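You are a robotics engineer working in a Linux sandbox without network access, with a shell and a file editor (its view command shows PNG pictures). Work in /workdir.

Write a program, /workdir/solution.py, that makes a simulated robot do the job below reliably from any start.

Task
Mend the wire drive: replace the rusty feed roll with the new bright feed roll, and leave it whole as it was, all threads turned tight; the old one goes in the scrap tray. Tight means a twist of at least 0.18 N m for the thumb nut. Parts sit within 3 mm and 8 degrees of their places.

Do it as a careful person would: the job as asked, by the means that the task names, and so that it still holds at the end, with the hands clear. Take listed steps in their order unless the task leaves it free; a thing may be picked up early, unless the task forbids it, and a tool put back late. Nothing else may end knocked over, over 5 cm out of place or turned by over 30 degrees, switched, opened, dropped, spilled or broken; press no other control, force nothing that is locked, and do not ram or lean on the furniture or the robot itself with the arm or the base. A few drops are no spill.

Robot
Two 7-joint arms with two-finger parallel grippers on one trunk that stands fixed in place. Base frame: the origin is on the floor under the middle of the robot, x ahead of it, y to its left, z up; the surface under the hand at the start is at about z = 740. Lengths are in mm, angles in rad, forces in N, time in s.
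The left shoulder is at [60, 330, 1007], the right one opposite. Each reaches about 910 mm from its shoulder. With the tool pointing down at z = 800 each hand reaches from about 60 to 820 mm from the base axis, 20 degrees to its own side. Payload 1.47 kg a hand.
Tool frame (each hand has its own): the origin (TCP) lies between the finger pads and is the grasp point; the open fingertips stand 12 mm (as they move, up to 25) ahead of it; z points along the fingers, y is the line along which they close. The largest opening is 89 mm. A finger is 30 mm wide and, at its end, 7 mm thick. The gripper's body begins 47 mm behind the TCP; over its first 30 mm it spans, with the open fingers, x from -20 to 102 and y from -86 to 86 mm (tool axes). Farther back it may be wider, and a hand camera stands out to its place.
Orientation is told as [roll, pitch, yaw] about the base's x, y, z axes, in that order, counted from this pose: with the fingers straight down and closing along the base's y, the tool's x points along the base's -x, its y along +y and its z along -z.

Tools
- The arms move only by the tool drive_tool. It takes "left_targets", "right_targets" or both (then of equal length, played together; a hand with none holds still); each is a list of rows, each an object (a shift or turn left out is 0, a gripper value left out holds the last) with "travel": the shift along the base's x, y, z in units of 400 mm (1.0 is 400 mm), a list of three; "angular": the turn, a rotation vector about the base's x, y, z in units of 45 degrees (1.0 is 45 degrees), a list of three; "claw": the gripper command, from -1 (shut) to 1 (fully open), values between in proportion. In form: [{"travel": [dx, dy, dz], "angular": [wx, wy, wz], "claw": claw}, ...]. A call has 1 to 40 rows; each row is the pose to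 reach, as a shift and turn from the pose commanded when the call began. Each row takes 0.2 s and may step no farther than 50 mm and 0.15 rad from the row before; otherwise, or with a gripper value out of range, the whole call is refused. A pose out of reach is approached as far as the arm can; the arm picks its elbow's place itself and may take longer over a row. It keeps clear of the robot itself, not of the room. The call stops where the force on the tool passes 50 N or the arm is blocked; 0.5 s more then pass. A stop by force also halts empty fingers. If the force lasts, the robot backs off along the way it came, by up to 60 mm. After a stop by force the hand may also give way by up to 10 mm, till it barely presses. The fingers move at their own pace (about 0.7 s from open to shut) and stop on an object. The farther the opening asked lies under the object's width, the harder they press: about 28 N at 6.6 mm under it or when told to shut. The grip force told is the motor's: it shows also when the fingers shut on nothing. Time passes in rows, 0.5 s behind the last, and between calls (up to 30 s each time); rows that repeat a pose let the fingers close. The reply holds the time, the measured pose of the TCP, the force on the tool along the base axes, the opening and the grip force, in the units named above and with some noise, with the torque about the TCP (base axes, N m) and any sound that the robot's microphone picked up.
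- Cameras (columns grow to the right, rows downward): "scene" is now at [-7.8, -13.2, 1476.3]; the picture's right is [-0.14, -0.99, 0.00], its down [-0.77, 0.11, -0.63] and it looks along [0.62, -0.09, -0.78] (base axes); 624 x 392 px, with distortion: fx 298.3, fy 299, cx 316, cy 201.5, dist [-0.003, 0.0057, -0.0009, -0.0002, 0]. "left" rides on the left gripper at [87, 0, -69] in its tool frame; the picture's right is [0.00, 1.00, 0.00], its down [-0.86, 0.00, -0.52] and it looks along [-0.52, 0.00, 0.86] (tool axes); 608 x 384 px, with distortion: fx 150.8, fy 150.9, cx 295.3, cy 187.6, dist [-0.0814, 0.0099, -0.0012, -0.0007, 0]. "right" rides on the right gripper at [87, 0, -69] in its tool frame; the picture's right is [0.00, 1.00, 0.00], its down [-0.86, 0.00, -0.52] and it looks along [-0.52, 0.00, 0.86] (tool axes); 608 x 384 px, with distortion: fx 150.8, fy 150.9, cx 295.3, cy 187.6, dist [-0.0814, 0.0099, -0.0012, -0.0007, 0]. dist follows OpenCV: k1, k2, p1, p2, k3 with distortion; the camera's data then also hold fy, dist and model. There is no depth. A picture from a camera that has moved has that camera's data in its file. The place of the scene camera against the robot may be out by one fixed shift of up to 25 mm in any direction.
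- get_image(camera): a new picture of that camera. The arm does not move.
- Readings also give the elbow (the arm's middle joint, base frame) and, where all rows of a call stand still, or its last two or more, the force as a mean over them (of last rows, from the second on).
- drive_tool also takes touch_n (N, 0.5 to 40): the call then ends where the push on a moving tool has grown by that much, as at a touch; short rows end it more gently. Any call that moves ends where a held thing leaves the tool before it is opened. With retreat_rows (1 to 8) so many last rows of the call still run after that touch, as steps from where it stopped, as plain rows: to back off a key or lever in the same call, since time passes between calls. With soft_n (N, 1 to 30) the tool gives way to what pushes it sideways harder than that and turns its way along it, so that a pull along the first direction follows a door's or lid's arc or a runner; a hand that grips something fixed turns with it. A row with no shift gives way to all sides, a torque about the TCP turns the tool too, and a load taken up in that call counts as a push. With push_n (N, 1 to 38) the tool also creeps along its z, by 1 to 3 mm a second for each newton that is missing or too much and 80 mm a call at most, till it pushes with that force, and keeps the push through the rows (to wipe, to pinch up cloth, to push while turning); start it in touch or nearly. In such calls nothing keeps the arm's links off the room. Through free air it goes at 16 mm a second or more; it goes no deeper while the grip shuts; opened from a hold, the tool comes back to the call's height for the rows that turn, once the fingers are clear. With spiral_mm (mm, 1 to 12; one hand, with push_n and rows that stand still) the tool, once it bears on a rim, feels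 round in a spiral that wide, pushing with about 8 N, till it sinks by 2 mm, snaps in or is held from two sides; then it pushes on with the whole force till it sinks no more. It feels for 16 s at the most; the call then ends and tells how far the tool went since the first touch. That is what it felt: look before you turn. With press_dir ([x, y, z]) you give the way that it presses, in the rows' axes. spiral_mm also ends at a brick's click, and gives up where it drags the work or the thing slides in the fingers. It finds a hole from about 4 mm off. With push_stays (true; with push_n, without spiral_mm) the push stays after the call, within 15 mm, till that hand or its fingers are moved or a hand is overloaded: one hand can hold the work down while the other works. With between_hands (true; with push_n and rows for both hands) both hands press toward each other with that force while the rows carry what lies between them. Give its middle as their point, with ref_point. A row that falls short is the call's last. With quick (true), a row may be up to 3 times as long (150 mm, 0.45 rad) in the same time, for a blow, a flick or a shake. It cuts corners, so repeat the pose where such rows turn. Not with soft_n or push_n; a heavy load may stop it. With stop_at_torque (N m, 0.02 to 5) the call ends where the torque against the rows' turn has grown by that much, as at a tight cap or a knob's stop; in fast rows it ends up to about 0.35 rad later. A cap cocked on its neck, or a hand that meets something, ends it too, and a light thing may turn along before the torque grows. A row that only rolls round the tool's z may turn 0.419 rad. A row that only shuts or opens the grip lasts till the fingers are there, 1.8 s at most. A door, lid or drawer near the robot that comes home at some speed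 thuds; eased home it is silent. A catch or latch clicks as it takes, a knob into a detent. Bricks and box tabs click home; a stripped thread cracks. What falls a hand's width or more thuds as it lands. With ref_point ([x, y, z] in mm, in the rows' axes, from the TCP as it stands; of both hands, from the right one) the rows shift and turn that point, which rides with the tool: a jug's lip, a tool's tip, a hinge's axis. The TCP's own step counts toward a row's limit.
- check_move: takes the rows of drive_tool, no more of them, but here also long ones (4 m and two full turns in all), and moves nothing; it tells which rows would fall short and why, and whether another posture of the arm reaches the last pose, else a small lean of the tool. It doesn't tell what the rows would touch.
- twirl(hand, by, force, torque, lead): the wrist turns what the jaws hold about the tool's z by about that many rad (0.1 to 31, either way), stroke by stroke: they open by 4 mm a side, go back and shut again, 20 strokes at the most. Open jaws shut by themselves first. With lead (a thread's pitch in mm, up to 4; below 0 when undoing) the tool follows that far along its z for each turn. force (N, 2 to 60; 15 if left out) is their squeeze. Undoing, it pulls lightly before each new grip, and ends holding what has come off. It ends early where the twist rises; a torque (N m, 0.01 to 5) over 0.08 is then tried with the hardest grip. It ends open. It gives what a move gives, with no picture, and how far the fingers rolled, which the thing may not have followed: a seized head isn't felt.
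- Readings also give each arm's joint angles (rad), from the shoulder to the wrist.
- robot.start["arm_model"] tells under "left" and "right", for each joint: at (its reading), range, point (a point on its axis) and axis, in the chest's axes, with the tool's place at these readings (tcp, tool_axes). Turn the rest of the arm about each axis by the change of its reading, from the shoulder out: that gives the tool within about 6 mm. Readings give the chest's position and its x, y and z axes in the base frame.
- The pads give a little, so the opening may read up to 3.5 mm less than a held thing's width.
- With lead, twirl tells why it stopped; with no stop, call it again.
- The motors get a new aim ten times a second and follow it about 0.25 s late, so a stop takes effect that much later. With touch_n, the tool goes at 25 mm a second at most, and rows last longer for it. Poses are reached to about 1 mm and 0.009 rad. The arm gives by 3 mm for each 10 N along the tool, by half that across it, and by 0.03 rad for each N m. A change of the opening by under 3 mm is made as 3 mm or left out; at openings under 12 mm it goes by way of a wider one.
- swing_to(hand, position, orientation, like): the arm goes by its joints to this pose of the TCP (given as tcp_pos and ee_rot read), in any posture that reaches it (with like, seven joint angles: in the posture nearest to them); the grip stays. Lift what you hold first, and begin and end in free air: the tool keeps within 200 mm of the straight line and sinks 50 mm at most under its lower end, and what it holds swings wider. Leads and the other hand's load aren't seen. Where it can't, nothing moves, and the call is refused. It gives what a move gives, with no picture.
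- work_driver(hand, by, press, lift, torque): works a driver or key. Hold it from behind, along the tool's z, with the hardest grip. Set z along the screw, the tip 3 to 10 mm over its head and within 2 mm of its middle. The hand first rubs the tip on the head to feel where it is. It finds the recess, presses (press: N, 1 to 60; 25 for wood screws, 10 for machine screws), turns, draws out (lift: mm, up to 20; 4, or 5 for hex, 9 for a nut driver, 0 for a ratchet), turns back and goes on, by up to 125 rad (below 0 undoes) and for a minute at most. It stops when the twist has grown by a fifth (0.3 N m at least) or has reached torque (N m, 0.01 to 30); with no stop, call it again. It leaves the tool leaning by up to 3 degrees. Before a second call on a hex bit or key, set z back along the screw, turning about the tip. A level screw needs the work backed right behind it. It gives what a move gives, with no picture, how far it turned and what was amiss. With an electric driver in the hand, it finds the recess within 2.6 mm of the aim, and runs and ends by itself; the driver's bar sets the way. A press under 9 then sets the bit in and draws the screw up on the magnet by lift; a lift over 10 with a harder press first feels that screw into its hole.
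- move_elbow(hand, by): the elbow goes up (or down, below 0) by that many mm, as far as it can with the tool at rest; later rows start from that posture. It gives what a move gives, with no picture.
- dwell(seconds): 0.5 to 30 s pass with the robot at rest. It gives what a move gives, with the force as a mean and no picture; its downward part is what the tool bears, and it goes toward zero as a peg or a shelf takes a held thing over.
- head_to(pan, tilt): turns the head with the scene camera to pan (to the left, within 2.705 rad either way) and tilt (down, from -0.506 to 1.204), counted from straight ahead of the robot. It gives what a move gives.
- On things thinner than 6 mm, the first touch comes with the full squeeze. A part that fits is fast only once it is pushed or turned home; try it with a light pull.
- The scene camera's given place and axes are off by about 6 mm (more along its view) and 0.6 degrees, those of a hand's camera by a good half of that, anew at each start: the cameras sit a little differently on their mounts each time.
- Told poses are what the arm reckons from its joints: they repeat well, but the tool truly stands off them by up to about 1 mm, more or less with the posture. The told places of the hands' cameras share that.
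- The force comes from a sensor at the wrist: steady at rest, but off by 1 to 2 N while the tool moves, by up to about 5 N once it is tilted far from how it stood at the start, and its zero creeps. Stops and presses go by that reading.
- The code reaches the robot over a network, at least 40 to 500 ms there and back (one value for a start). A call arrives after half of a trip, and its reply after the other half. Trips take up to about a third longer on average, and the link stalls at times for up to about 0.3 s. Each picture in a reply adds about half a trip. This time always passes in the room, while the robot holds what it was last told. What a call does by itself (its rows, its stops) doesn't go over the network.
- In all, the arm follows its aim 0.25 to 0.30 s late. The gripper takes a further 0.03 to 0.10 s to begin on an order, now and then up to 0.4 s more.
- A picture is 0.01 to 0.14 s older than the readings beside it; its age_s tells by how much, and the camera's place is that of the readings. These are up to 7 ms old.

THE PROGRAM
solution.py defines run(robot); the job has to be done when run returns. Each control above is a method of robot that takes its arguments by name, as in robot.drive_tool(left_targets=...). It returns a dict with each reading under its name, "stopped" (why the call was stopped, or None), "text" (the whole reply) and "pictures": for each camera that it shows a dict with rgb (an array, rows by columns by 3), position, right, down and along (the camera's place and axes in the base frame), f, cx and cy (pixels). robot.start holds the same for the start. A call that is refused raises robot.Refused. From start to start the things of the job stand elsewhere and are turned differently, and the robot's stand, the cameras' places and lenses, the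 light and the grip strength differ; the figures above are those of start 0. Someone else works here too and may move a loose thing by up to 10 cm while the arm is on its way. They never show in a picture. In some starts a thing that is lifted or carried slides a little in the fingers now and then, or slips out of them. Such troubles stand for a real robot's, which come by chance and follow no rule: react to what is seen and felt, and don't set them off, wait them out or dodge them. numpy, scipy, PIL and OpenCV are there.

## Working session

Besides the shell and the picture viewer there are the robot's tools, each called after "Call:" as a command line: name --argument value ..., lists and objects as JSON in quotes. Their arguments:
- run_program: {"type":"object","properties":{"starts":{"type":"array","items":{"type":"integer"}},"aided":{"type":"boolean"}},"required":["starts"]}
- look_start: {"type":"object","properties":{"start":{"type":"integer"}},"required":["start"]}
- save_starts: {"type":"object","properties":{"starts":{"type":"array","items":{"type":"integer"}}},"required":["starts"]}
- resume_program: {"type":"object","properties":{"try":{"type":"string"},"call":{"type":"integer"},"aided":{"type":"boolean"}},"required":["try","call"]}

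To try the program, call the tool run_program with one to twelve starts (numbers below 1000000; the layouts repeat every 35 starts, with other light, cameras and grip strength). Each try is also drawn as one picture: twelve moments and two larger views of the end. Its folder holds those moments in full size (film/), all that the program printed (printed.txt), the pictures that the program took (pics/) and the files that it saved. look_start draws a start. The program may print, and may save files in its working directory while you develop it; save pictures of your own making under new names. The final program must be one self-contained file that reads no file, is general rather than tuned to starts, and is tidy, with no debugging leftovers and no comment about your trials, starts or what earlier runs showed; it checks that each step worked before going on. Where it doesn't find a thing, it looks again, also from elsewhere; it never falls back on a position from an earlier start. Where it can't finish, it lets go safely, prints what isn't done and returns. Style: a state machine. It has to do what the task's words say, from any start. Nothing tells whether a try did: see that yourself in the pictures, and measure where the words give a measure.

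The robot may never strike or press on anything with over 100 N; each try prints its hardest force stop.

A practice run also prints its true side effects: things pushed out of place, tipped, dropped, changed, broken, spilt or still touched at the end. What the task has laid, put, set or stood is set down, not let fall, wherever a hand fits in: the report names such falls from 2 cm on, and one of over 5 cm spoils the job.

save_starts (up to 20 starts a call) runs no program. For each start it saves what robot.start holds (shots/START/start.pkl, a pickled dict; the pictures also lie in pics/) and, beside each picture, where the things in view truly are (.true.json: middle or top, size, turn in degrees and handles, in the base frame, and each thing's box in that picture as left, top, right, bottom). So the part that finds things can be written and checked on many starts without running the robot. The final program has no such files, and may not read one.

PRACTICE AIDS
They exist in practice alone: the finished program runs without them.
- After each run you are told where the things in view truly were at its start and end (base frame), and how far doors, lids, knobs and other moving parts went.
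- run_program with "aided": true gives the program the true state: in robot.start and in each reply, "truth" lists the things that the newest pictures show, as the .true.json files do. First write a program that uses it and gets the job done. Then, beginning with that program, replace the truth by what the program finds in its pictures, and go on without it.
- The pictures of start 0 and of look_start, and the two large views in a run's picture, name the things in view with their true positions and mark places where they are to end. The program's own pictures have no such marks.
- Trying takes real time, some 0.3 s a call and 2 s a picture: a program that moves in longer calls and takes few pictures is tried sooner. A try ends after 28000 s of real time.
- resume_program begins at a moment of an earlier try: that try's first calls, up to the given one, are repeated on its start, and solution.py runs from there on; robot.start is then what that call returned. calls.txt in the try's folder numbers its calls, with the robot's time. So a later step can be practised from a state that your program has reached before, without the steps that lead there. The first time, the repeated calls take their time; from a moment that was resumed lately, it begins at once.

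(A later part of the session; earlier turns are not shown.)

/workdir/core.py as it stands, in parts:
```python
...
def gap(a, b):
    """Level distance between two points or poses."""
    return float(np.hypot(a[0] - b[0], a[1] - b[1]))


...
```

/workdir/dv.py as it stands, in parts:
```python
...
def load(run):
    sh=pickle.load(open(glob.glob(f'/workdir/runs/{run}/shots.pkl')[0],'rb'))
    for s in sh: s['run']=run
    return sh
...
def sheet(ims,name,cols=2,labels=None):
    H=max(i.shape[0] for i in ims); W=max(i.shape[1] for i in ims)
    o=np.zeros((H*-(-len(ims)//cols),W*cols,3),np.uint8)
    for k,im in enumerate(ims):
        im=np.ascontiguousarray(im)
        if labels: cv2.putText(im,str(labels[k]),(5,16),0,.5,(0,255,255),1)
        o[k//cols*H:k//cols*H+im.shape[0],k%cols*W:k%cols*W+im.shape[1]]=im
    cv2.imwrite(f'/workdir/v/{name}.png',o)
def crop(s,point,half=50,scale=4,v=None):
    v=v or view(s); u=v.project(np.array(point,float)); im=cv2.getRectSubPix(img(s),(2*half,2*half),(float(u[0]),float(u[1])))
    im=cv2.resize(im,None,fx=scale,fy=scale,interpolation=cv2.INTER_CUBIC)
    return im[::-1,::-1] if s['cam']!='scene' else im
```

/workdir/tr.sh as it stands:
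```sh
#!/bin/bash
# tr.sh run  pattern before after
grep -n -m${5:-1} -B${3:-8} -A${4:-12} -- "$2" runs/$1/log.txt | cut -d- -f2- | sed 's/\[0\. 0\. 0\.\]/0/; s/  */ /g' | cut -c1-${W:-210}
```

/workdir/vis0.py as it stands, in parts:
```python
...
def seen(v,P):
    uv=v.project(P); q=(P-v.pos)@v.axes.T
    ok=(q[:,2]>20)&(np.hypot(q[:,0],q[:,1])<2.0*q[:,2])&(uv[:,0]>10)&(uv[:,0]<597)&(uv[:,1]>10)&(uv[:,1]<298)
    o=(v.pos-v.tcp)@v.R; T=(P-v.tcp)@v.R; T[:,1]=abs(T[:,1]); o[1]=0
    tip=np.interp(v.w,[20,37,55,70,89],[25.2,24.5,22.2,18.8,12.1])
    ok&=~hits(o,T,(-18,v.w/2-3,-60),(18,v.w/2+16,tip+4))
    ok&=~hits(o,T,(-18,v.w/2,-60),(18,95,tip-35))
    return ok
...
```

Call:
run_program --starts '[70,71,72,73,74,75]' --aided true

```text
start 70: the program ran to its end; ended at 1080 s after 681 calls; force stops 0; side effects: none; picture: runs/024_start70/film.png
truly, at the start (base frame, mm): bright feed roll middle [618.0, 83.0, 817.0], turned -90.0 degrees; bright feed roll middle [487.0, 140.0, 747.0], turned -28.0 degrees; axle bridge middle [618.0, 50.0, 841.0], turned -90.0 degrees; thumb nut middle [618.0, 83.0, 853.0], turned -90.0 degrees; thumb nut middle [618.0, 17.0, 853.0], turned -90.0 degrees; finger guard middle [610.0, 50.0, 865.0], turned -90.0 degrees; rusty feed roll middle [618.0, 17.0, 817.0], turned -90.0 degrees; scrap top [588.0, -210.0, 744.0], turned -90.0 degrees; scrap tray middle [588.0, -210.0, 755.0], turned -90.0 degrees
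truly, at the end (base frame, mm): bright feed roll middle [618.0, 83.0, 817.0], turned -90.0 degrees; brass spacer middle [618.0, 83.0, 830.0], turned -90.0 degrees; bright feed roll middle [487.0, 140.0, 747.0], turned -28.0 degrees; brass spacer middle [618.0, 17.0, 830.0], turned -90.0 degrees; axle bridge middle [618.0, 50.0, 841.0], turned -90.0 degrees; thumb nut middle [552.0, -26.0, 751.0], turned -35.0 degrees; thumb nut middle [618.0, 17.0, 853.0], turned -90.0 degrees; finger guard middle [514.0, 50.0, 765.0], turned -90.0 degrees; rusty feed roll middle [618.0, 17.0, 817.0], turned -90.0 degrees; scrap top [588.0, -210.0, 744.0], turned -90.0 degrees; scrap tray middle [588.0, -210.0, 755.0], turned -90.0 degrees
DROP finger guard TAB [-105, 1, 132] 18
!! 19 lay the finger guard has left the fingers
  seen 38 1.33 r0 [-105, 1] y-181 z0.2 TABLE
DROP left thumb nut TAB [-12, 33, 157] 89
!! 90 lay the left thumb nut has left the fingers
!! 97 unscrew the fingers shut to 7.7 mm on the left thumb nut
  seen 114 0.89 r1 [-68, -73] y187 z6.0 ASTRAY
!! 117 rescue the fingers met something above the left thumb nut
  seen 159 0.74 r0 [1, -33] y187 z104.9 ASTRAY
!! 165 rescue the left thumb nut is caught
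  seen 182 1.29 r0 [-65, -76] y-23 z-1.0 ASTRAY
!! 182 rescue the fingers have no room at the left thumb nut
  seen 227 0.70 r0 [-65, -76] y-23 z-0.7 ASTRAY
!! 227 rescue the fingers have no room at the left thumb nut
  seen 323 0.59 r0 [9, 56] y-23 z67.0 ASTRAY
!! 326 rescue the fingers met something above the left thumb nut
  seen 376 0.83 r0 [17, 10] y-23 z67.0 ASTRAY
!! 376 rescue the fingers have no room at the left thumb nut
  seen 465 0.57 r1 [17, -2] y-8 z60.0 ASTRAY
!! 465 rescue the fingers have no room at the left thumb nut
!! 679 search the left thumb nut is not to be found
left: 11

start 71: the program ran to its end; ended at 2704 s after 1206 calls; force stops 0; side effects: none; picture: runs/024_start71/film.png
truly, at the start (base frame, mm): bright feed roll middle [668.0, 133.0, 817.0], turned -90.0 degrees; bright feed roll middle [485.0, 234.0, 747.0], turned 111.0 degrees; axle bridge middle [668.0, 100.0, 841.0], turned -90.0 degrees; thumb nut middle [668.0, 133.0, 853.0], turned -90.0 degrees; thumb nut middle [668.0, 67.0, 853.0], turned -90.0 degrees; finger guard middle [660.0, 100.0, 865.0], turned -90.0 degrees; rusty feed roll middle [668.0, 67.0, 817.0], turned -90.0 degrees; scrap top [638.0, -160.0, 744.0], turned -90.0 degrees
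truly, at the end (base frame, mm): bright feed roll middle [668.0, 133.0, 817.0], turned -90.0 degrees; bright feed roll middle [485.0, 234.0, 747.0], turned 111.0 degrees; axle bridge middle [668.0, 100.0, 841.0], turned -90.0 degrees; thumb nut middle [668.0, 133.0, 853.0], turned -90.0 degrees; thumb nut middle [668.0, 67.0, 853.0], turned -90.0 degrees; finger guard middle [560.0, -112.0, 764.0], turned -92.0 degrees; rusty feed roll middle [668.0, 67.0, 817.0], turned -90.0 degrees; scrap top [639.0, -160.0, 744.0], turned -90.0 degrees
DROP finger guard TAB [-56, -1, 190] 18
!! 19 lay the finger guard has left the fingers
  seen 77 0.67 r2 [-124, -5] y-15 z6.0 ASTRAY
  seen 231 0.66 r1 [57, 68] y-255 z60.0 ASTRAY
!! 236 rescue the fingers shut to 0.0 mm on the finger guard
  seen 325 0.57 r2 [-246, -88] y-270 z6.0 ASTRAY
  seen 475 0.67 r1 [57, 68] y105 z60.0 ASTRAY
!! 480 rescue the fingers shut to 0.0 mm on the finger guard
  seen 657 0.51 r1 [29, -83] y120 z95.0 ASTRAY
!! 662 rescue the fingers shut to 0.0 mm on the finger guard
!! 929 search the finger guard is not to be found
!! 1203 search the finger guard is not to be found
left: 12

start 72: the program ran to its end; ended at 386 s after 201 calls; force stops 0; side effects: none; picture: runs/024_start72/film.png
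truly, at the start (base frame, mm): bright feed roll middle [668.0, 83.0, 817.0], turned -90.0 degrees; bright feed roll middle [504.0, 161.0, 747.0], turned 137.0 degrees; axle bridge middle [668.0, 50.0, 841.0], turned -90.0 degrees; thumb nut middle [668.0, 83.0, 853.0], turned -90.0 degrees; thumb nut middle [668.0, 17.0, 853.0], turned -90.0 degrees; finger guard middle [660.0, 50.0, 865.0], turned -90.0 degrees; rusty feed roll middle [668.0, 17.0, 817.0], turned -90.0 degrees; scrap top [638.0, -210.0, 744.0], turned -90.0 degrees; scrap tray middle [638.0, -210.0, 755.0], turned -90.0 degrees
truly, at the end (base frame, mm): bright feed roll middle [668.0, 83.0, 817.0], turned -90.0 degrees; brass spacer middle [668.0, 83.0, 830.0], turned -90.0 degrees; bright feed roll middle [504.0, 161.0, 747.0], turned 137.0 degrees; brass spacer middle [668.0, 17.0, 830.0], turned -90.0 degrees; axle bridge middle [668.0, 50.0, 841.0], turned -90.0 degrees; thumb nut middle [424.0, 18.0, 747.0], turned 11.0 degrees; thumb nut middle [668.0, 17.0, 853.0], turned -90.0 degrees; finger guard middle [556.0, 40.0, 763.0], turned -90.0 degrees; rusty feed roll middle [668.0, 17.0, 817.0], turned -90.0 degrees; scrap top [638.0, -210.0, 744.0], turned -90.0 degrees
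DROP finger guard TAB [-141, -11, 84] 18
!! 19 lay the finger guard has left the fingers
  seen 38 1.27 r0 [-134, -10] y-180 z-0.6 TABLE
DROP left thumb nut TAB [-105, 32, 139] 88
!! 89 lay the left thumb nut has left the fingers
  seen 136 0.79 r1 [-73, 42] y192 z0.0 ASTRAY
  seen 164 1.34 rH [-234, 32] y0 z0.0 ASTRAY
!! 177 search the left arm was stopped: out of reach
!! 179 search the left arm was stopped: out of reach
!! 181 search the left arm was stopped: out of reach
!! 183 search the left arm was stopped: out of reach
!! 185 search the left arm was stopped: out of reach
!! 187 search the left arm was stopped: out of reach
!! 189 search the left arm was stopped: out of reach
!! 191 search the left arm was stopped: out of reach
!! 193 search the left arm was stopped: out of reach
!! 195 finish the left arm was stopped: out of reach
!! 197 finish the left arm was stopped: out of reach
!! 199 finish the left arm was stopped: out of reach
left: 11

start 73: the program ran to its end; ended at 628 s after 362 calls; force stops 0; side effects: none; picture: runs/024_start73/film.png
truly, at the start (base frame, mm): bright feed roll middle [668.0, -17.0, 817.0], turned -90.0 degrees; bright feed roll middle [528.0, -116.0, 747.0], turned -73.0 degrees; axle bridge middle [668.0, -50.0, 841.0], turned -90.0 degrees; thumb nut middle [668.0, -17.0, 853.0], turned -90.0 degrees; thumb nut middle [668.0, -83.0, 853.0], turned -90.0 degrees; finger guard middle [660.0, -50.0, 865.0], turned -90.0 degrees; rusty feed roll middle [668.0, -83.0, 817.0], turned -90.0 degrees; scrap top [638.0, -310.0, 744.0], turned -90.0 degrees; scrap tray middle [638.0, -310.0, 755.0], turned -90.0 degrees
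truly, at the end (base frame, mm): bright feed roll middle [668.0, -17.0, 817.0], turned -90.0 degrees; brass spacer middle [668.0, -17.0, 830.0], turned -90.0 degrees; bright feed roll middle [668.0, -83.0, 817.0], turned -150.0 degrees; brass spacer middle [499.0, -275.0, 746.0], turned -70.0 degrees; axle bridge middle [544.0, 91.0, 744.0], turned -90.0 degrees; thumb nut middle [561.0, -16.0, 747.0], turned -132.0 degrees; thumb nut middle [516.0, -195.0, 747.0], turned 171.0 degrees; finger guard middle [424.0, -4.0, 765.0], turned -90.0 degrees; rusty feed roll middle [637.0, -312.0, 751.0], turned 180.0 degrees; scrap top [638.0, -310.0, 744.0], turned -90.0 degrees
DROP finger guard TAB [-29, 0, 190] 18
!! 19 lay the finger guard has left the fingers
DROP left thumb nut TAB [-106, 33, 119] 84
!! 85 lay the left thumb nut has left the fingers
  seen 104 1.34 r0 [-107, 33] y-172 z-0.7 TABLE
DROP right thumb nut TAB [-46, -33, 157] 160
!! 161 lay the right thumb nut has left the fingers
  seen 180 1.36 rH [-167, -40] y-171 z0.0 ASTRAY
  seen 210 1.31 r0 [-152, -146] y-360 z-0.8 TABLE
DROP axle bridge TAB [-123, 140, 53] 214
!! 215 lay the axle bridge has left the fingers
  seen 234 1.17 r0 [-125, 141] y-360 z-0.4 TABLE
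DROP spacer TAB [-106, -33, 139] 238
!! 239 lay the spacer has left the fingers
  seen 258 1.43 r0 [-105, -32] y-270 z-0.7 ASTRAY
  seen 284 1.34 r0 [-169, -225] y-270 z-1.2 TABLE
DROP rusty roll TRA [-105, -33, 155] 288
!! 289 scrap the rusty roll has left the fingers
  seen 308 1.23 r0 [-93, -35] y-270 z-0.2 TABLE
DROP new roll FIT [-50, -33, 155] 325
!! 326 seat the new roll has left the fingers
  seen 345 1.44 r0 [-114, -31] y-270 z-0.2 TABLE
!! 353 find end of experiment
left: 0

start 74: the program ran to its end; ended at 1589 s after 862 calls; force stops 0; side effects: none; picture: runs/024_start74/film.png
truly, at the start (base frame, mm): bright feed roll middle [618.0, 33.0, 817.0], turned -90.0 degrees; bright feed roll middle [535.0, 220.0, 747.0], turned -179.0 degrees; axle bridge middle [618.0, 0.0, 841.0], turned -90.0 degrees; thumb nut middle [618.0, 33.0, 853.0], turned -90.0 degrees; thumb nut middle [618.0, -33.0, 853.0], turned -90.0 degrees; finger guard middle [610.0, 0.0, 865.0], turned -90.0 degrees; rusty feed roll middle [618.0, -33.0, 817.0], turned -90.0 degrees; scrap top [588.0, -260.0, 744.0], turned -90.0 degrees
truly, at the end (base frame, mm): bright feed roll middle [618.0, 33.0, 817.0], turned -90.0 degrees; bright feed roll middle [535.0, 220.0, 747.0], turned -179.0 degrees; axle bridge middle [618.0, 0.0, 841.0], turned -90.0 degrees; thumb nut middle [494.0, 121.0, 747.0], turned -113.0 degrees; thumb nut middle [500.0, -132.0, 747.0], turned 128.0 degrees; finger guard middle [373.0, 2.0, 765.0], turned -90.0 degrees; rusty feed roll middle [618.0, -33.0, 817.0], turned -90.0 degrees; scrap top [588.0, -260.0, 744.0], turned -90.0 degrees; scrap tray middle [588.0, -260.0, 755.0], turned -90.0 degrees
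DROP finger guard TAB [-31, 1, 190] 18
!! 19 lay the finger guard has left the fingers
DROP left thumb nut TAB [-7, 32, 157] 78
!! 79 lay the left thumb nut has left the fingers
DROP right thumb nut TAB [-105, -32, 134] 152
!! 153 lay the right thumb nut has left the fingers
  seen 174 1.47 rH [-118, -132] y142 z0.0 ASTRAY
!! 176 rescue the left arm was stopped: out of reach
  seen 202 0.91 rH [-118, -132] y142 z0.0 ASTRAY
!! 204 rescue the left arm was stopped: out of reach
  seen 230 0.97 r0 [-124, 121] y142 z-1.3 ASTRAY
!! 230 rescue the fingers have no room at the right thumb nut
  seen 331 0.62 r0 [-124, 121] y142 z-0.8 ASTRAY
!! 331 rescue the fingers have no room at the right thumb nut
  seen 406 0.64 r0 [11, 55] y142 z67.0 ASTRAY
!! 409 rescue the fingers met something above the right thumb nut
  seen 551 0.55 r0 [17, -10] y142 z67.0 ASTRAY
!! 551 rescue the fingers have no room at the right thumb nut
  seen 642 0.57 r0 [-3, -103] y142 z67.0 ASTRAY
!! 647 rescue the fingers shut to 0.0 mm on the right thumb nut
  seen 728 0.58 r0 [81, -2] y142 z74.0 ASTRAY
!! 730 rescue the right arm was stopped: out of reach
  seen 852 0.51 r0 [95, -6] y142 z60.0 ASTRAY
!! 855 rescue the fingers met something above the right thumb nut
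left: 10

start 75: the program ran to its end; ended at 3086 s after 1790 calls; force stops 0; side effects: none; picture: runs/024_start75/film.png
truly, at the start (base frame, mm): bright feed roll middle [618.0, 133.0, 817.0], turned -90.0 degrees; bright feed roll middle [586.0, 296.0, 747.0], turned -141.0 degrees; axle bridge middle [618.0, 100.0, 841.0], turned -90.0 degrees; thumb nut middle [618.0, 133.0, 853.0], turned -90.0 degrees; thumb nut middle [618.0, 67.0, 853.0], turned -90.0 degrees; finger guard middle [610.0, 100.0, 865.0], turned -90.0 degrees; rusty feed roll middle [618.0, 67.0, 817.0], turned -90.0 degrees; scrap top [588.0, -160.0, 744.0], turned -90.0 degrees; scrap tray middle [588.0, -160.0, 755.0], turned -90.0 degrees
truly, at the end (base frame, mm): bright feed roll middle [618.0, 133.0, 817.0], turned -90.0 degrees; brass spacer middle [618.0, 133.0, 830.0], turned -90.0 degrees; bright feed roll middle [445.0, 109.0, 759.0], turned -19.0 degrees; brass spacer middle [506.0, 65.0, 746.0], turned -93.0 degrees; axle bridge middle [500.0, 275.0, 744.0], turned -88.0 degrees; thumb nut middle [448.0, -110.0, 747.0], turned 165.0 degrees; thumb nut middle [388.0, 72.0, 747.0], turned 102.0 degrees; finger guard middle [281.0, -63.0, 765.0], turned 89.0 degrees; rusty feed roll middle [587.0, -163.0, 751.0], turned 105.0 degrees; scrap top [588.0, -160.0, 744.0], turned -90.0 degrees; scrap tray middle [588.0, -160.0, 755.0], turned -90.0 degrees
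 [-52, 1, 191] 18
!! 19 lay the finger guard has left the fingers
  seen 93 1.07 r1 [-422, -120] y-0 z0.0 ASTRAY
!! 98 rescue the fingers shut to 0.0 mm on the finger guard
  seen 117 1.18 r1 [-422, -108] y-0 z0.0 ASTRAY
  seen 144 1.43 r1 [-324, -152] y-165 z0.0 ASTRAY
  seen 171 1.24 r0 [-336, -163] y-1 z-0.3 TABLE
DROP left thumb nut TAB [-41, 33, 157] 227
!! 228 lay the left thumb nut has left the fingers
  seen 247 0.98 r0 [-68, 28] y142 z-0.6 ASTRAY
!! 252 rescue the fingers shut to 0.0 mm on the left thumb nut
  seen 269 1.44 rH [-95, -50] y142 z0.0 ASTRAY
  seen 299 1.44 r0 [-124, -134] y-0 z-0.7 TABLE
DROP right thumb nut TAB [-105, -33, 155] 349
!! 350 lay the right thumb nut has left the fingers
  seen 369 1.37 r0 [-146, -117] y140 z-0.7 ASTRAY
  seen 395 1.45 r0 [-200, -113] y-90 z-0.7 TABLE
DROP axle bridge TAB [-85, 0, 154] 399
!! 400 lay the axle bridge has left the fingers
  seen 419 0.96 r0 [-88, -2] y-143 z-0.5 ASTRAY
  seen 447 1.09 r0 [-124, 160] y-180 z-0.8 TABLE
DROP spacer TAB [-109, -53, 54] 451
!! 452 lay the spacer has left the fingers
  seen 471 1.33 r0 [-105, -36] y-90 z-1.0 TABLE
DROP rusty roll TRA [-52, -33, 155] 475
!! 476 lay the rusty roll has left the fingers
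  seen 495 1.20 r0 [-141, -32] y-90 z4.9 ASTRAY
  seen 523 1.25 r0 [-230, -32] y-90 z0.0 TABLE
DROP new roll FIT [-3, -33, 155] 544
!! 545 seat the new roll has left the fingers
!! 552 take_off the fingers shut to 10.0 mm on the new roll
  seen 609 0.79 r0 [-200, -112] y-90 z3.1 ASTRAY
  seen 677 0.84 r0 [-230, -29] y-90 z6.0 ASTRAY
  seen 743 0.76 r0 [-230, -31] y-90 z6.0 ASTRAY
  seen 809 0.80 r0 [-124, -134] y-90 z1.5 ASTRAY
!! 809 rescue the fingers have no room at the new roll
  seen 866 0.79 r0 [-230, -29] y-90 z3.3 TABLE
!! 872 pick the fingers shut to 26.6 mm on the new roll
  seen 1009 0.56 r0 [-122, 124] y-90 z0.0 ASTRAY
!! 1014 rescue the fingers shut to 0.0 mm on the new roll
  seen 1155 0.55 r0 [-114, 154] y-90 z0.0 ASTRAY
!! 1160 rescue the fingers shut to 0.0 mm on the new roll
  seen 1265 0.57 r0 [-117, 141] y-90 z-5.0 ASTRAY
!! 1265 rescue the fingers have no room at the new roll
  seen 1412 0.53 r0 [73, 48] y-90 z95.0 ASTRAY
!! 1417 rescue the fingers shut to 0.0 mm on the new roll
  seen 1574 0.58 r0 [15, -44] y-90 z116.0 ASTRAY
!! 1579 rescue the fingers shut to 0.0 mm on the new roll
  seen 1748 0.51 r0 [-124, -136] y-90 z6.0 ASTRAY
  seen 1774 0.89 r0 [-171, -210] y-270 z0.0 TABLE
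!! 1780 pick the fingers shut to 26.3 mm on the new roll
left: 6
```

```bash
cd /workdir; W=330 ./tr.sh 024_start72 "out of reach" 22 4; echo; W=400 ./tr.sh 024_start74 "out of reach" 6 2; cat kin.py | head -60
```

```text
 T [('thumb ', [434.0, 82.0, 747.0], 88.0, 180), ('thumb ', [668.0, 17.0, 853.0], -90.0, 0)]
163 L t316 8r d0 a1.57 c89 -> [432.9, 81.9, 830.0] [0.0, -0.002, -1.373] F [-0.1, -0.5, 0.0] Tz 0.0 w 88.8 j7 2.2 
164 PIC left 41
 T [('thumb ', [434.0, 82.0, 747.0], 88.0, 180), ('thumb ', [668.0, 17.0, 853.0], -90.0, 0)]
 sightings 0s: 1.34 r0 [-234, 32] y0 z0.0 | 0.70 r1 [-232, 32] y-45 z0.0
 seen 1.34 rH [-234, 32] y0 z0.0 ASTRAY
## RESCUE left thumb nut
 plan 1s (array([434.01, 79.13, 771.19]), np.float64(1.8345647183986031), -0.44999999999999996, 42.7, 1.5)
165 L t321 13r d[ 17.5 -62.6 70. ] a-3.08 c43 -> [450.6, 19.1, 899.8] [0.003, 0.002, 1.832] F [0.0, -0.6, 0.1] Tz 0.0 w 42.4 j7 -0.7 
166 L t322 5r d0 a0.00 -> [450.0, 18.8, 899.7] [0.0, -0.449, 1.834] F [0.4, -0.5, -1.2] Tz 0.0 w 42.4 j7 -0.6 
167 L t330 36r d[ -16.2 60.1 -128.8] a0.00 touch_n=4 -> [433.8, 79.1, 771.6] [0.0, -0.449, 1.834] F [0.3, -0.4, -1.4] Tz 0.0 w 42.4 j7 -0.6 
168 L t331 1r d0 a0.00 c0 -> [433.8, 78.9, 771.8] [0.0, -0.449, 1.834] F [0.3, -0.8, -1.2] Tz 0.01 w 26.5 j7 -0.6 
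169 L t339 36r d[ 16.2 -60.1 128.8] a0.00 touch_n=10 -> [450.4, 19.1, 899.9] [0.0, -0.449, 1.834] F [-0.2, -0.3, -1.5] Tz -0.03 w 26.5 j7 -0.6 
## SET_DOWN left thumb nut
170 L t341 5r d0 a0.00 -> [450.0, 19.3, 900.7] [-0.003, 0.002, 1.834] F [0.2, -0.5, -0.3] Tz 0.0 w 26.5 j7 -0.7 
171 L t344 12r d[-28.1 0.5 -83. ] a1.31 -> [422.3, 19.6, 816.9] [-0.005, -0.002, -3.14] F [0.2, -0.6, -0.3] Tz -0.01 w 26.5 j7 0.5 
172 L t347 9r d0 a0.00 -> [422.4, 19.3, 816.7] [-0.005, 1.051, 3.138] F [0.0, 0.1, -1.2] Tz -0.02 w 26.5 j7 1.8 
173 L t350 16r d[ 0. 0. -62.] a0.00 touch_n=3 -> [422.3, 19.1, 765.3] [-0.004, 1.049, 3.14] F [-0.3, 0.0, -0.5] Tz -0.03 w 26.5 j7 1.9 stopped in row 15 (left hand): TOUCH
174 L t352 1r d0 a0.00 c40 -> [422.3, 19.2, 765.2] [-0.004, 1.049, 3.14] F [-0.1, 0.3, -1.1] Tz -0.04 w 39.7 j7 1.9 
175 L t357 14r d[-43.4 -0.1 34.9] a0.00 touch_n=10 -> [378.8, 19.4, 799.8] [-0.004, 1.049, 3.14] F [-0.1, 0.4, -1.1] Tz -0.05 w 39.7 j7 0.0 
## SEARCH left thumb nut
176 L t359 9r d[ 0. -0. 24.8] a0.00 -> [379.8, 19.5, 825.5] [0.002, 0.002, -3.14] F [0.0, -0.5, -0.1] Tz -0.01 w 39.7 j7 -2.2 
1.57 -> [409.7, 219.1, 928.4] [-0.004, 0.004, 1.798] F [0.1, -0.7, -0.1] Tz 0.0 w 39.7 j7 -3.1 left hand out of reach, approached as far as the arm can: row 9 (row 9: joint 6, 7 at its end (1 is at the shoulder); short by 28.0 mm and 0.087 rad)
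!! TROUBLE the left arm was stopped: out of reach
>> SEARCH: the left arm was stopped: out of reach
## RECOVER left thumb nut
## SEARCH left thumb nut

 T [('thumb ', [494.0, 121.0, 747.0], -113.0, 0), ('thumb ', [500.0, -132.0, 747.0], 128.0, 180)]
 sightings 0s: 1.47 r0 [-117, -132] y142 z0.0 | 0.90 r1 [-117, -132] y127 z0.0
 seen 1.47 rH [-118, -132] y142 z0.0 ASTRAY
## RESCUE right thumb nut
 plan 1s (array([ 498.78, -134.23, 771.19]), np.float64(1.1626007152018953), -0.44999999999999996, 42.7, 1.5)
175 L t366 9r d[-24.5 -59.8 70. ] a1.19 c43 -> [474.0, -190.9, 900.2] [0.0, 0.0, 1.163] F [0.5, 0.1, 0.1] Tz -0.01 w 42.8 j7 -0.9 
0. 0.] a0.00 -> [474.2, -191.5, 899.5] [0.0, -0.33, 1.16] F [0.4, 0.1, 0.5] Tz 0.0 w 42.8 j7 -0.9 left hand out of reach, approached as far as the arm can: row 4 (row 4: the arm is stretched; short by 0.0 mm and 0.122 rad)
!! TROUBLE the left arm was stopped: out of reach
>> RESCUE: the left arm was stopped: out of reach
import pickle,numpy as np
from scipy.spatial.transform import Rotation as R
from scipy.optimize import least_squares
np.set_printoptions(precision=2,suppress=True,linewidth=200)
S=pickle.load(open('/workdir/shots/0/start.pkl','rb'))
def fk(side,q):
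    m=S['arm_model'][side]; Rm=np.eye(3); t=np.zeros(3); pts=[]
    for a,p,q0,qi in zip(m['axis'],m['point'],m['at'],q):
        a=np.array(a);p=np.array(p); pts.append(Rm@p+t+[0,0,1007])
        r=R.from_rotvec(a/np.linalg.norm(a)*(qi-q0)).as_matrix()
        t=t+Rm@(p-r@p); Rm=Rm@r
    return Rm@m['tcp']+t+[0,0,1007], Rm@np.array(m['tool_axes']).T, np.array(pts)
```

```bash
cd /workdir && grep -v "^[0-9]* [LR] t" runs/024_start71/log.txt | grep -v PIC | awk '!(/     T/ && $0==last){print} /     T/{last=$0}' | sed -n 8,50p | cut -c1-260
```

```text
!! TROUBLE the finger guard has left the fingers
>> LAY: the finger guard has left the fingers
## RECOVER finger guard
## SEARCH finger guard
     T [('finger', [542.0, 98.0, 765.0], -100.0, 180)]
   sightings 13s: 0.71 r1 [53, -76] y60 z60.0 | 0.68 r2 [-124, -5] y-15 z6.0 | 0.67 r1 [57, 60] y-240 z60.0 | 0.65 r0 [53, -64] y-135 z60.0 | 0.59 r0 [57, 52] y-60 z74.0
   sightings 7s: 0.40 r0 [37, -80] y-165 z67.0 | 0.40 r0 [77, -72] y-180 z88.0
   sightings 2s: 0.67 r2 [-124, -5] y-15 z6.0
   sightings 8s: 0.65 r1 [57, 68] y-255 z60.0
   sightings 8s: 0.37 r0 [57, 36] y-60 z81.0 | 0.35 r0 [21, 32] y-15 z88.0
   sightings 12s: 0.70 r1 [57, 60] y-240 z60.0 | 0.69 r2 [-126, -4] y-15 z6.0 | 0.56 r0 [53, 48] y-60 z81.0 | 0.55 r0 [65, -44] y-105 z81.0 | 0.52 r1 [57, -80] y60 z60.0
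   sightings 8s: 
   seen 0.67 r2 [-124, -5] y-15 z6.0 ASTRAY
## RESCUE finger guard
   plan 0s (array([522.2 ,  14.22, 808.  ]), np.float64(2.8839969389957476), 0.0, 32, 0)
## SET_DOWN finger guard
## SEARCH finger guard
     T [('finger', [423.0, 13.0, 765.0], -175.0, 180)]
   sightings 11s: 0.55 r2 [-245, -86] y-90 z6.0 | 0.45 r0 [-26, -64] y-75 z81.0 | 0.40 r0 [-18, 48] y-15 z67.0 | 0.33 r1 [-33, -194] y-30 z0.0 | 0.31 r0 [-77, -202] y-90 z0.0
   sightings 2s: 0.56 r2 [-245, -86] y-90 z6.0
   sightings 7s: 0.35 r0 [3, -72] y-180 z102.0
   sightings 7s: 
   sightings 2s: 
   sightings 2s: 
   sightings 2s: 
   sightings 9s: 0.66 r2 [-242, -88] y-90 z6.0 | 0.49 r1 [-46, -12] y-135 z74.0 | 0.42 r0 [-50, 80] y-15 z95.0 | 0.40 r0 [-42, -32] y-135 z60.0 | 0.37 r1 [-410, -128] y-240 z6.0
   sightings 7s: 
   sightings 7s: 0.31 r0 [-18, 60] y-165 z116.0
   sightings 2s: 
   sightings 9s: 0.77 r2 [-246, -86] y-90 z0.0 | 0.40 r1 [-50, -54] y-15 z60.0 | 0.35 r0 [-54, -62] y-15 z60.0
   sightings 12s: 0.69 r1 [57, 60] y-240 z60.0 | 0.57 r0 [57, 52] y-60 z74.0 | 0.57 r0 [65, -44] y-105 z81.0 | 0.56 r1 [57, -80] y60 z60.0 | 0.52 r2 [-246, -88] y-90 z6.0
   sightings 7s: 0.66 r1 [57, 68] y-255 z60.0
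   sightings 8s: 
   sightings 8s: 
   sightings 8s: 0.35 r0 [29, -28] y-150 z95.0
   seen 0.66 r1 [57, 68] y-255 z60.0 ASTRAY
## RESCUE finger guard
   plan 0s (array([718.84, 188.3 , 855.  ]), np.float64(4.976479235902268), 0.0, 47, 0.82)
!! TROUBLE the fingers shut to 0.0 mm on the finger guard
>> RESCUE: the fingers shut to 0.0 mm on the finger guard
## RECOVER finger guard
## SEARCH finger guard
   sightings 12s: 0.53 r1 [57, -44] y-105 z67.0 | 0.45 r0 [65, -56] y-285 z81.0 | 0.40 r1 [57, 68] y-255 z60.0
```

```bash
cd /workdir && grep -v "^[0-9]* [LR] t" runs/024_start71/log.txt | grep -v PIC | awk '!(/     T/ && $0==last){print} /     T/{last=$0}' | grep -v "sightings.*: $" | sed -n '60,82p' | cut -c1-200; W=200 ./tr.sh 024_start71 "## SET_DOWN" 0 8 2 | tail -9; cat > t25.py <<'E'
from dv import *
import sys
def looks(run,key):
    """groups of four search views, with the truth of the part"""
    sh=load(run); out=[]; cur=[]
    for s in sh:
        if s['state']=='search' and key in s['part']:
            cur.append(s)
            if len(cur)==4: out.append(cur); cur=[]
        else: cur=[]
    return out
def truths(g,key):
    T={}
    for s in g:
        for o in s['truth']:
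            if key in o['name'] and 'centre' in o: T[tuple(o['centre'])]=o
    return list(T.values())
if __name__=='__main__':
    ims=[];lab=[];seen=set()
    for g in looks('024_start71','guard'):
        T=truths(g,'guard'); p=g[0]['read'][g[0]['cam']+'_tcp_pos']
        if T and gap(T[0]['centre'],p)<40 and tuple(T[0]['centre']) not in seen:
            seen.add(tuple(T[0]['centre']))
            for s in g: ims.append(crop(s,T[0]['centre'],125,1.2)); lab.append('t%d z%d'%(T[0]['tilt'],p[2]))
    sheet(ims,'a',4,lab)
E
python3 t25.py
```

```text
   sightings 10s: 0.66 r1 [57, -90] y-105 z60.0 | 0.60 r1 [5, -114] y-60 z95.0 | 0.48 r0 [5, -66] y0 z95.0 | 0.47 r0 [37, -114] y45 z60.0 | 0.40 r2 [-110, -214] y0 z0.0
   sightings 7s: 0.36 r1 [25, -89] y135 z109.0 | 0.36 r0 [25, -81] y30 z81.0
   sightings 7s: 0.44 r0 [37, -54] y30 z95.0 | 0.37 r1 [29, -50] y15 z116.0 | 0.34 r1 [25, -94] y90 z95.0
   sightings 7s: 0.52 r1 [29, -85] y120 z95.0 | 0.40 r0 [41, -81] y15 z60.0
   sightings 9s: 0.51 r2 [-98, -210] y15 z0.0 | 0.39 r1 [-50, -54] y-15 z60.0 | 0.35 r0 [-54, -62] y-15 z60.0 | 0.30 r1 [-414, -322] y0 z6.0
   sightings 8s: 0.38 r0 [-18, -62] y-15 z102.0
   sightings 12s: 0.70 r1 [57, 60] y120 z60.0 | 0.58 r1 [57, -80] y60 z60.0 | 0.58 r0 [53, 48] y-60 z81.0 | 0.55 r0 [65, -44] y75 z81.0 | 0.49 r0 [61, 0] y45 z74.0
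   sightings 7s: 0.67 r1 [57, 68] y105 z60.0
   sightings 7s: 0.36 r0 [57, 28] y-60 z88.0 | 0.34 r0 [29, -28] y30 z95.0
   seen 0.67 r1 [57, 68] y105 z60.0 ASTRAY
## RESCUE finger guard
   plan 0s (array([718.84, 188.3 , 855.  ]), np.float64(4.976479235902268), 0.0, 47, 0.82)
!! TROUBLE the fingers shut to 0.0 mm on the finger guard
>> RESCUE: the fingers shut to 0.0 mm on the finger guard
## RECOVER finger guard
## SEARCH finger guard
   sightings 11s: 0.55 r1 [57, -44] y255 z67.0 | 0.46 r1 [1, -32] y-15 z116.0 | 0.42 r0 [65, -56] y75 z81.0 | 0.40 r1 [49, 12] y30 z67.0 | 0.38 r1 [57, 68] y105 z60.0
   sightings 7s: 0.34 r0 [25, -64] y15 z95.0
   sightings 7s: 0.38 r0 [25, 44] y150 z81.0
   sightings 7s: 0.40 r1 [57, 68] y105 z60.0
   sightings 12s: 0.61 r1 [57, -80] y60 z60.0 | 0.57 r0 [53, 48] y120 z81.0 | 0.56 r0 [57, -40] y75 z88.0 | 0.49 r0 [61, 0] y45 z74.0 | 0.46 r2 [-106, -204] y180 z0.0
   sightings 7s: 0.39 r0 [25, -84] y30 z81.0
   sightings 1s: 0.46 r2 [-94, -212] y15 z0.0
532:## SET_DOWN finger guard
331 L t747 6r d0 a0.00 -> [505.5, -64.3, 900.2] [0.0, -0.007, 1.573] F [0.1, -1.4, -0.5] Tz 0.0 w 16.0 j7 -0.5 
332 L t751 16r d[ -7.9 38. -49. ] a1.57 -> [496.7, -26.5, 850.9] [-0.002, 0.002, -3.142] F [0.0, -1.4, -0.5] Tz 0.02 w 16.0 j7 0.9 
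333 L t753 9r d0 a-0.00 -> [496.9, -26.5, 851.2] [0.007, 1.049, -3.135] F [-3.8, 0.6, -3.0] Tz -0.06 w 16.0 j7 2.5 
334 L t758 24r d[ 0. 0. -96.] a0.00 touch_n=3 -> [498.3, -26.6, 788.0] [0.005, 1.049, -3.133] F [-3.8, -0.1, -2.9] Tz 0.03 w 16.0 j7 2.6 stopped in row 18 (left hand): TOUCH
335 L t759 1r d0 a0.00 c29 -> [498.3, -26.7, 788.3] [0.005, 1.049, -3.135] F [-3.9, -0.1, -2.1] Tz 0.02 w 29.2 j7 2.6 
336 L t762 14r d[-43.4 -0.1 34.9] a0.00 touch_n=10 -> [454.5, -26.6, 823.8] [0.007, 1.049, -3.135] F [-3.3, 0.0, -2.7] Tz 0.02 w 29.2 j7 2.5 
## SEARCH finger guard
337 L t765 9r d[ 0. -0. 2.1] a0.00 -> [454.1, -26.8, 825.2] [0.003, 0.0, -3.136] F [0.1, -1.6, 0.8] Tz 0.0 w 29.2 j7 1.0 
```

View /workdir/v/a.png

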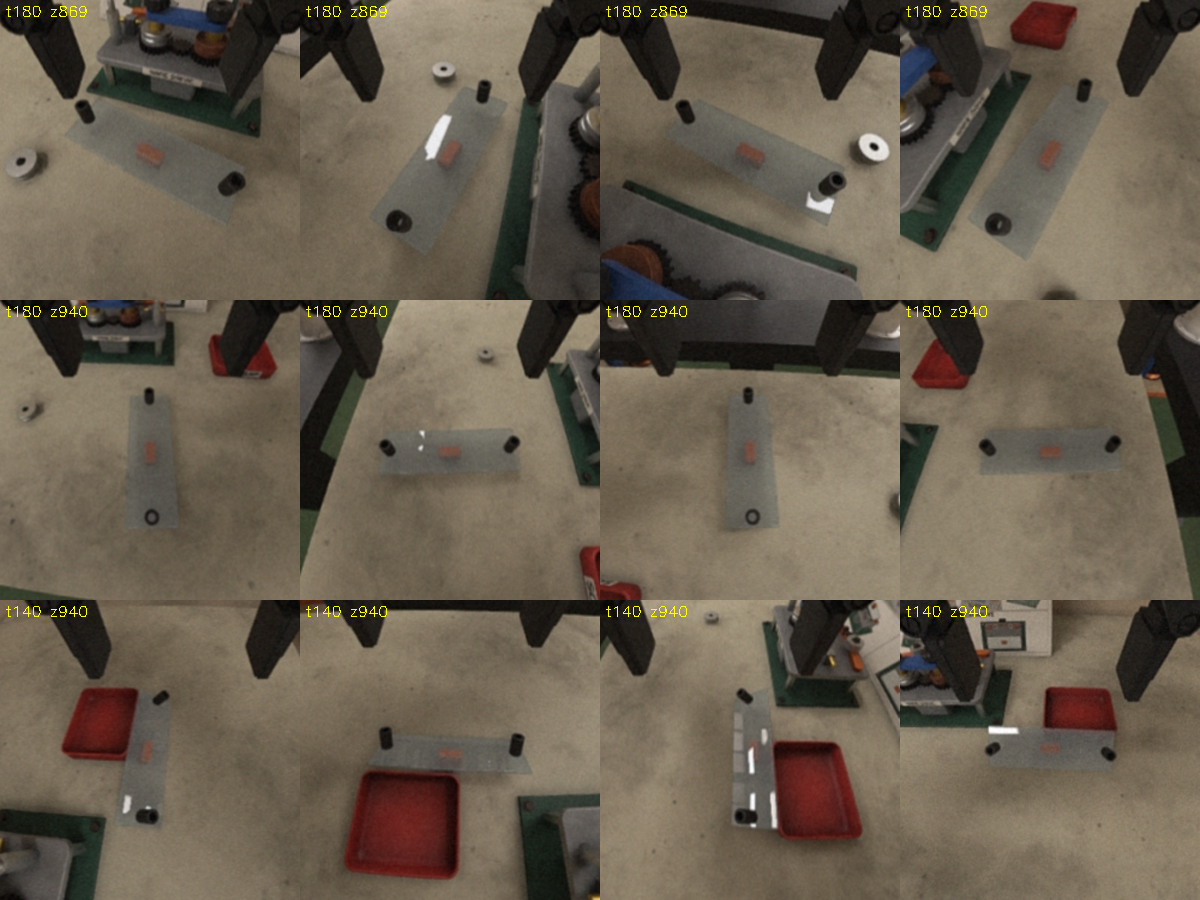

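```bash
cd /workdir && cat > lg.sh <<'E'
#!/bin/bash
# lg.sh run from to : condensed log between call numbers
awk -v a=$2 -v b=$3 '/^[0-9]+ /{n=$1} n>=a && n<=b' runs/$1/log.txt | grep -v PIC | grep -v "c89 ->" | awk '!(/     T/ && $0==last){print} /     T/{last=$0}' | grep -v "sightings.*: $\|^>>" | sed 's/\[0\. 0\. 0\.\]/0/; s/  */ /g; s/np.float64//; s/array//; s/stopped in row//' | cut -c1-${W:-190}
E
chmod +x lg.sh; ./lg.sh 024_start75 17 24; ./lg.sh 024_start75 88 99; ./lg.sh 024_start75 240 262;  cat > t26.py <<'E'
from t25 import *
ims=[];lab=[]
for run,key,n in (('024_start75','nut',0),('024_start70','nut',0),('024_start72','nut',0),('024_start75','roll',1)):
    seen=set()
    for g in looks(run,key if not n else 'new roll'):
        p=g[0]['read'][g[0]['cam']+'_tcp_pos']; T=[o for o in truths(g,key if not n else 'bright') if gap(o['centre'],p)<25 and o['centre'][2]<800]
        if T and len(seen)<1:
            seen.add(tuple(T[0]['centre']))
            for s in g: ims.append(crop(s,T[0]['centre'],40,3.5)); lab.append('t%d z%d'%(T[0]['tilt'],p[2]))
sheet(ims,'a',4,lab)
E
python3 t26.py
```

```text
17 L t30 1r d0 a0.00 c0 -> [610.3, 100.2, 898.2] [0.0, 0.002, 1.565] F [-0.5, -0.1, 0.1] Tz 0.05 w 15.9 j7 -1.2 
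18 L t32 6r d[ 0. 0. 21.] a0.00 touch_n=15 -> [609.9, 100.3, 919.5] [-0.002, 0.002, 1.564] F [-0.3, 0.0, -0.9] Tz 0.01 w 15.9 j7 -1.2 heard: pop
## LAY finger guard
19 L t35 20r d[-237.5 -73.4 -96. ] a0.00 -> [566.6, 100.9, 930.7] [0.0, 0.002, 1.564] F [0.1, 0.1, -0.1] Tz 0.0 w 0.0 j7 -1.1 
!! TROUBLE the finger guard has left the fingers
## RECOVER finger guard
20 L t36 1r d0 a0.00 c36 -> [566.6, 100.9, 930.7] [0.0, 0.002, 1.564] F [0.0, 0.0, 0.0] Tz 0.0 w 35.9 j7 -1.1 
## SEARCH finger guard
21 L t37 2r d0 a0.00 -> [566.6, 100.9, 930.7] [0.0, 0.002, 1.564] F [-0.1, 0.1, -0.2] Tz 0.0 w 35.9 j7 -1.1 
 T [('finger', [211.0, -30.0, 753.0], -69.0, 9)]
 T [('finger', [211.0, -30.0, 753.0], -69.0, 9)]
 sightings 2s: 1.07 r1 [-422, -120] y-0 z0.0 | 0.69 r0 [-398, -124] y-30 z0.0
 seen 1.07 r1 [-422, -120] y-0 z0.0 ASTRAY
## RESCUE finger guard
 plan 0s (([217.21, -20.02, 795. ]), (3.1347963267948966), 0.0, 47, 0.82)
94 L t193 10r d[-112.8 -4.1 30. ] a-1.46 c47 -> [217.0, -19.8, 899.6] [0.002, 0.002, 3.138] F [-0.1, -0.1, 0.1] Tz 0.01 w 46.6 j7 1.2 
95 L t194 2r d0 a0.00 -> [217.0, -19.8, 899.7] [0.002, 0.002, 3.138] F [0.0, -0.1, 0.1] Tz 0.01 w 46.6 j7 1.2 
96 L t200 27r d[ 0. 0. -105.] a0.00 touch_n=4 -> [217.4, -20.8, 801.6] [0.004, 0.002, 3.14] F [0.1, 0.1, 0.1] Tz 0.0 w 46.6 j7 1.1  27 (left hand): TOUCH
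97 L t202 1r d0 a0.00 c0 -> [217.9, -21.8, 804.9] [0.005, -0.003, 3.133] F [0.2, -1.0, 5.5] Tz 0.01 w 0.0 j7 1.1 
98 L t204 1r d0 a0.00 c47 -> [217.9, -21.5, 804.4] [0.005, -0.005, 3.133] F [0.1, 0.1, 0.1] Tz 0.01 w 46.2 j7 1.1 
!! TROUBLE the fingers shut to 0.0 mm on the finger guard
## RECOVER finger guard
99 L t207 15r d[ 0. -0. 60.] a0.00 touch_n=15 -> [216.7, -20.0, 861.6] [-0.002, -0.004, 3.131] F [0.0, 0.2, -0.1] Tz 0.0 w 46.2 j7 1.2 
## SEARCH finger guard
 T [('thumb ', [549.0, 128.0, 750.0], -24.0, 167), ('thumb ', [618.0, 67.0, 853.0], -90.0, 0)]
 sightings 1s: 0.98 r0 [-71, 27] y142 z6.0 | 0.71 r1 [-67, 27] y142 z0.0
 seen 0.98 r0 [-68, 28] y142 z-0.6 ASTRAY
## RESCUE left thumb nut
 plan 3s (([542. , 128.74, 768.44]), (-0.1364062245975335), 0.0, 42.7, 0.0)
248 L t510 18r d[-7.2 1.4 7. ] a-5.24 c43 -> [541.9, 128.7, 899.9] [0.007, 0.005, -0.131] F [0.0, -0.1, -0.1] Tz 0.01 w 43.3 j7 -2.8 
249 L t511 2r d0 a0.00 -> [541.9, 128.7, 900.0] [0.007, 0.005, -0.129] F [0.0, -0.2, -0.1] Tz 0.0 w 43.3 j7 -2.8 
250 L t518 33r d[ 0. 0. -131.6] a0.00 touch_n=4 -> [541.6, 128.8, 768.2] [0.007, 0.005, -0.129] F [0.1, -0.2, 0.0] Tz 0.0 w 43.3 j7 -2.8 
251 L t519 1r d0 a0.00 c0 -> [541.7, 128.8, 768.4] [0.007, 0.005, -0.129] F [0.0, -0.2, 0.1] Tz 0.01 w 0.0 j7 -2.8 
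252 L t521 1r d0 a0.00 c43 -> [541.7, 128.8, 768.4] [0.007, 0.005, -0.129] F [0.0, -0.3, 0.1] Tz 0.01 w 43.7 j7 -2.8 
!! TROUBLE the fingers shut to 0.0 mm on the left thumb nut
## RECOVER left thumb nut
253 L t524 15r d[ 0. 0. 60.] a0.00 touch_n=15 -> [542.1, 128.8, 828.8] [0.007, 0.005, -0.129] F [0.0, -0.2, 0.0] Tz 0.0 w 43.7 j7 -2.8 
## SEARCH left thumb nut
 T [('thumb ', [523.0, 50.0, 747.0], -59.0, 180), ('thumb ', [618.0, 67.0, 853.0], -90.0, 0)]
 sightings 4s: 1.03 r0 [-94, -46] y142 z6.0 | 0.99 r1 [-94, -48] y127 z0.0 | 0.78 r0 [-3, -28] y142 z116.0 | 0.61 r0 [67, -40] y142 z81.0 | 0.51 r1 [-1, -66] y187 z74.0
```

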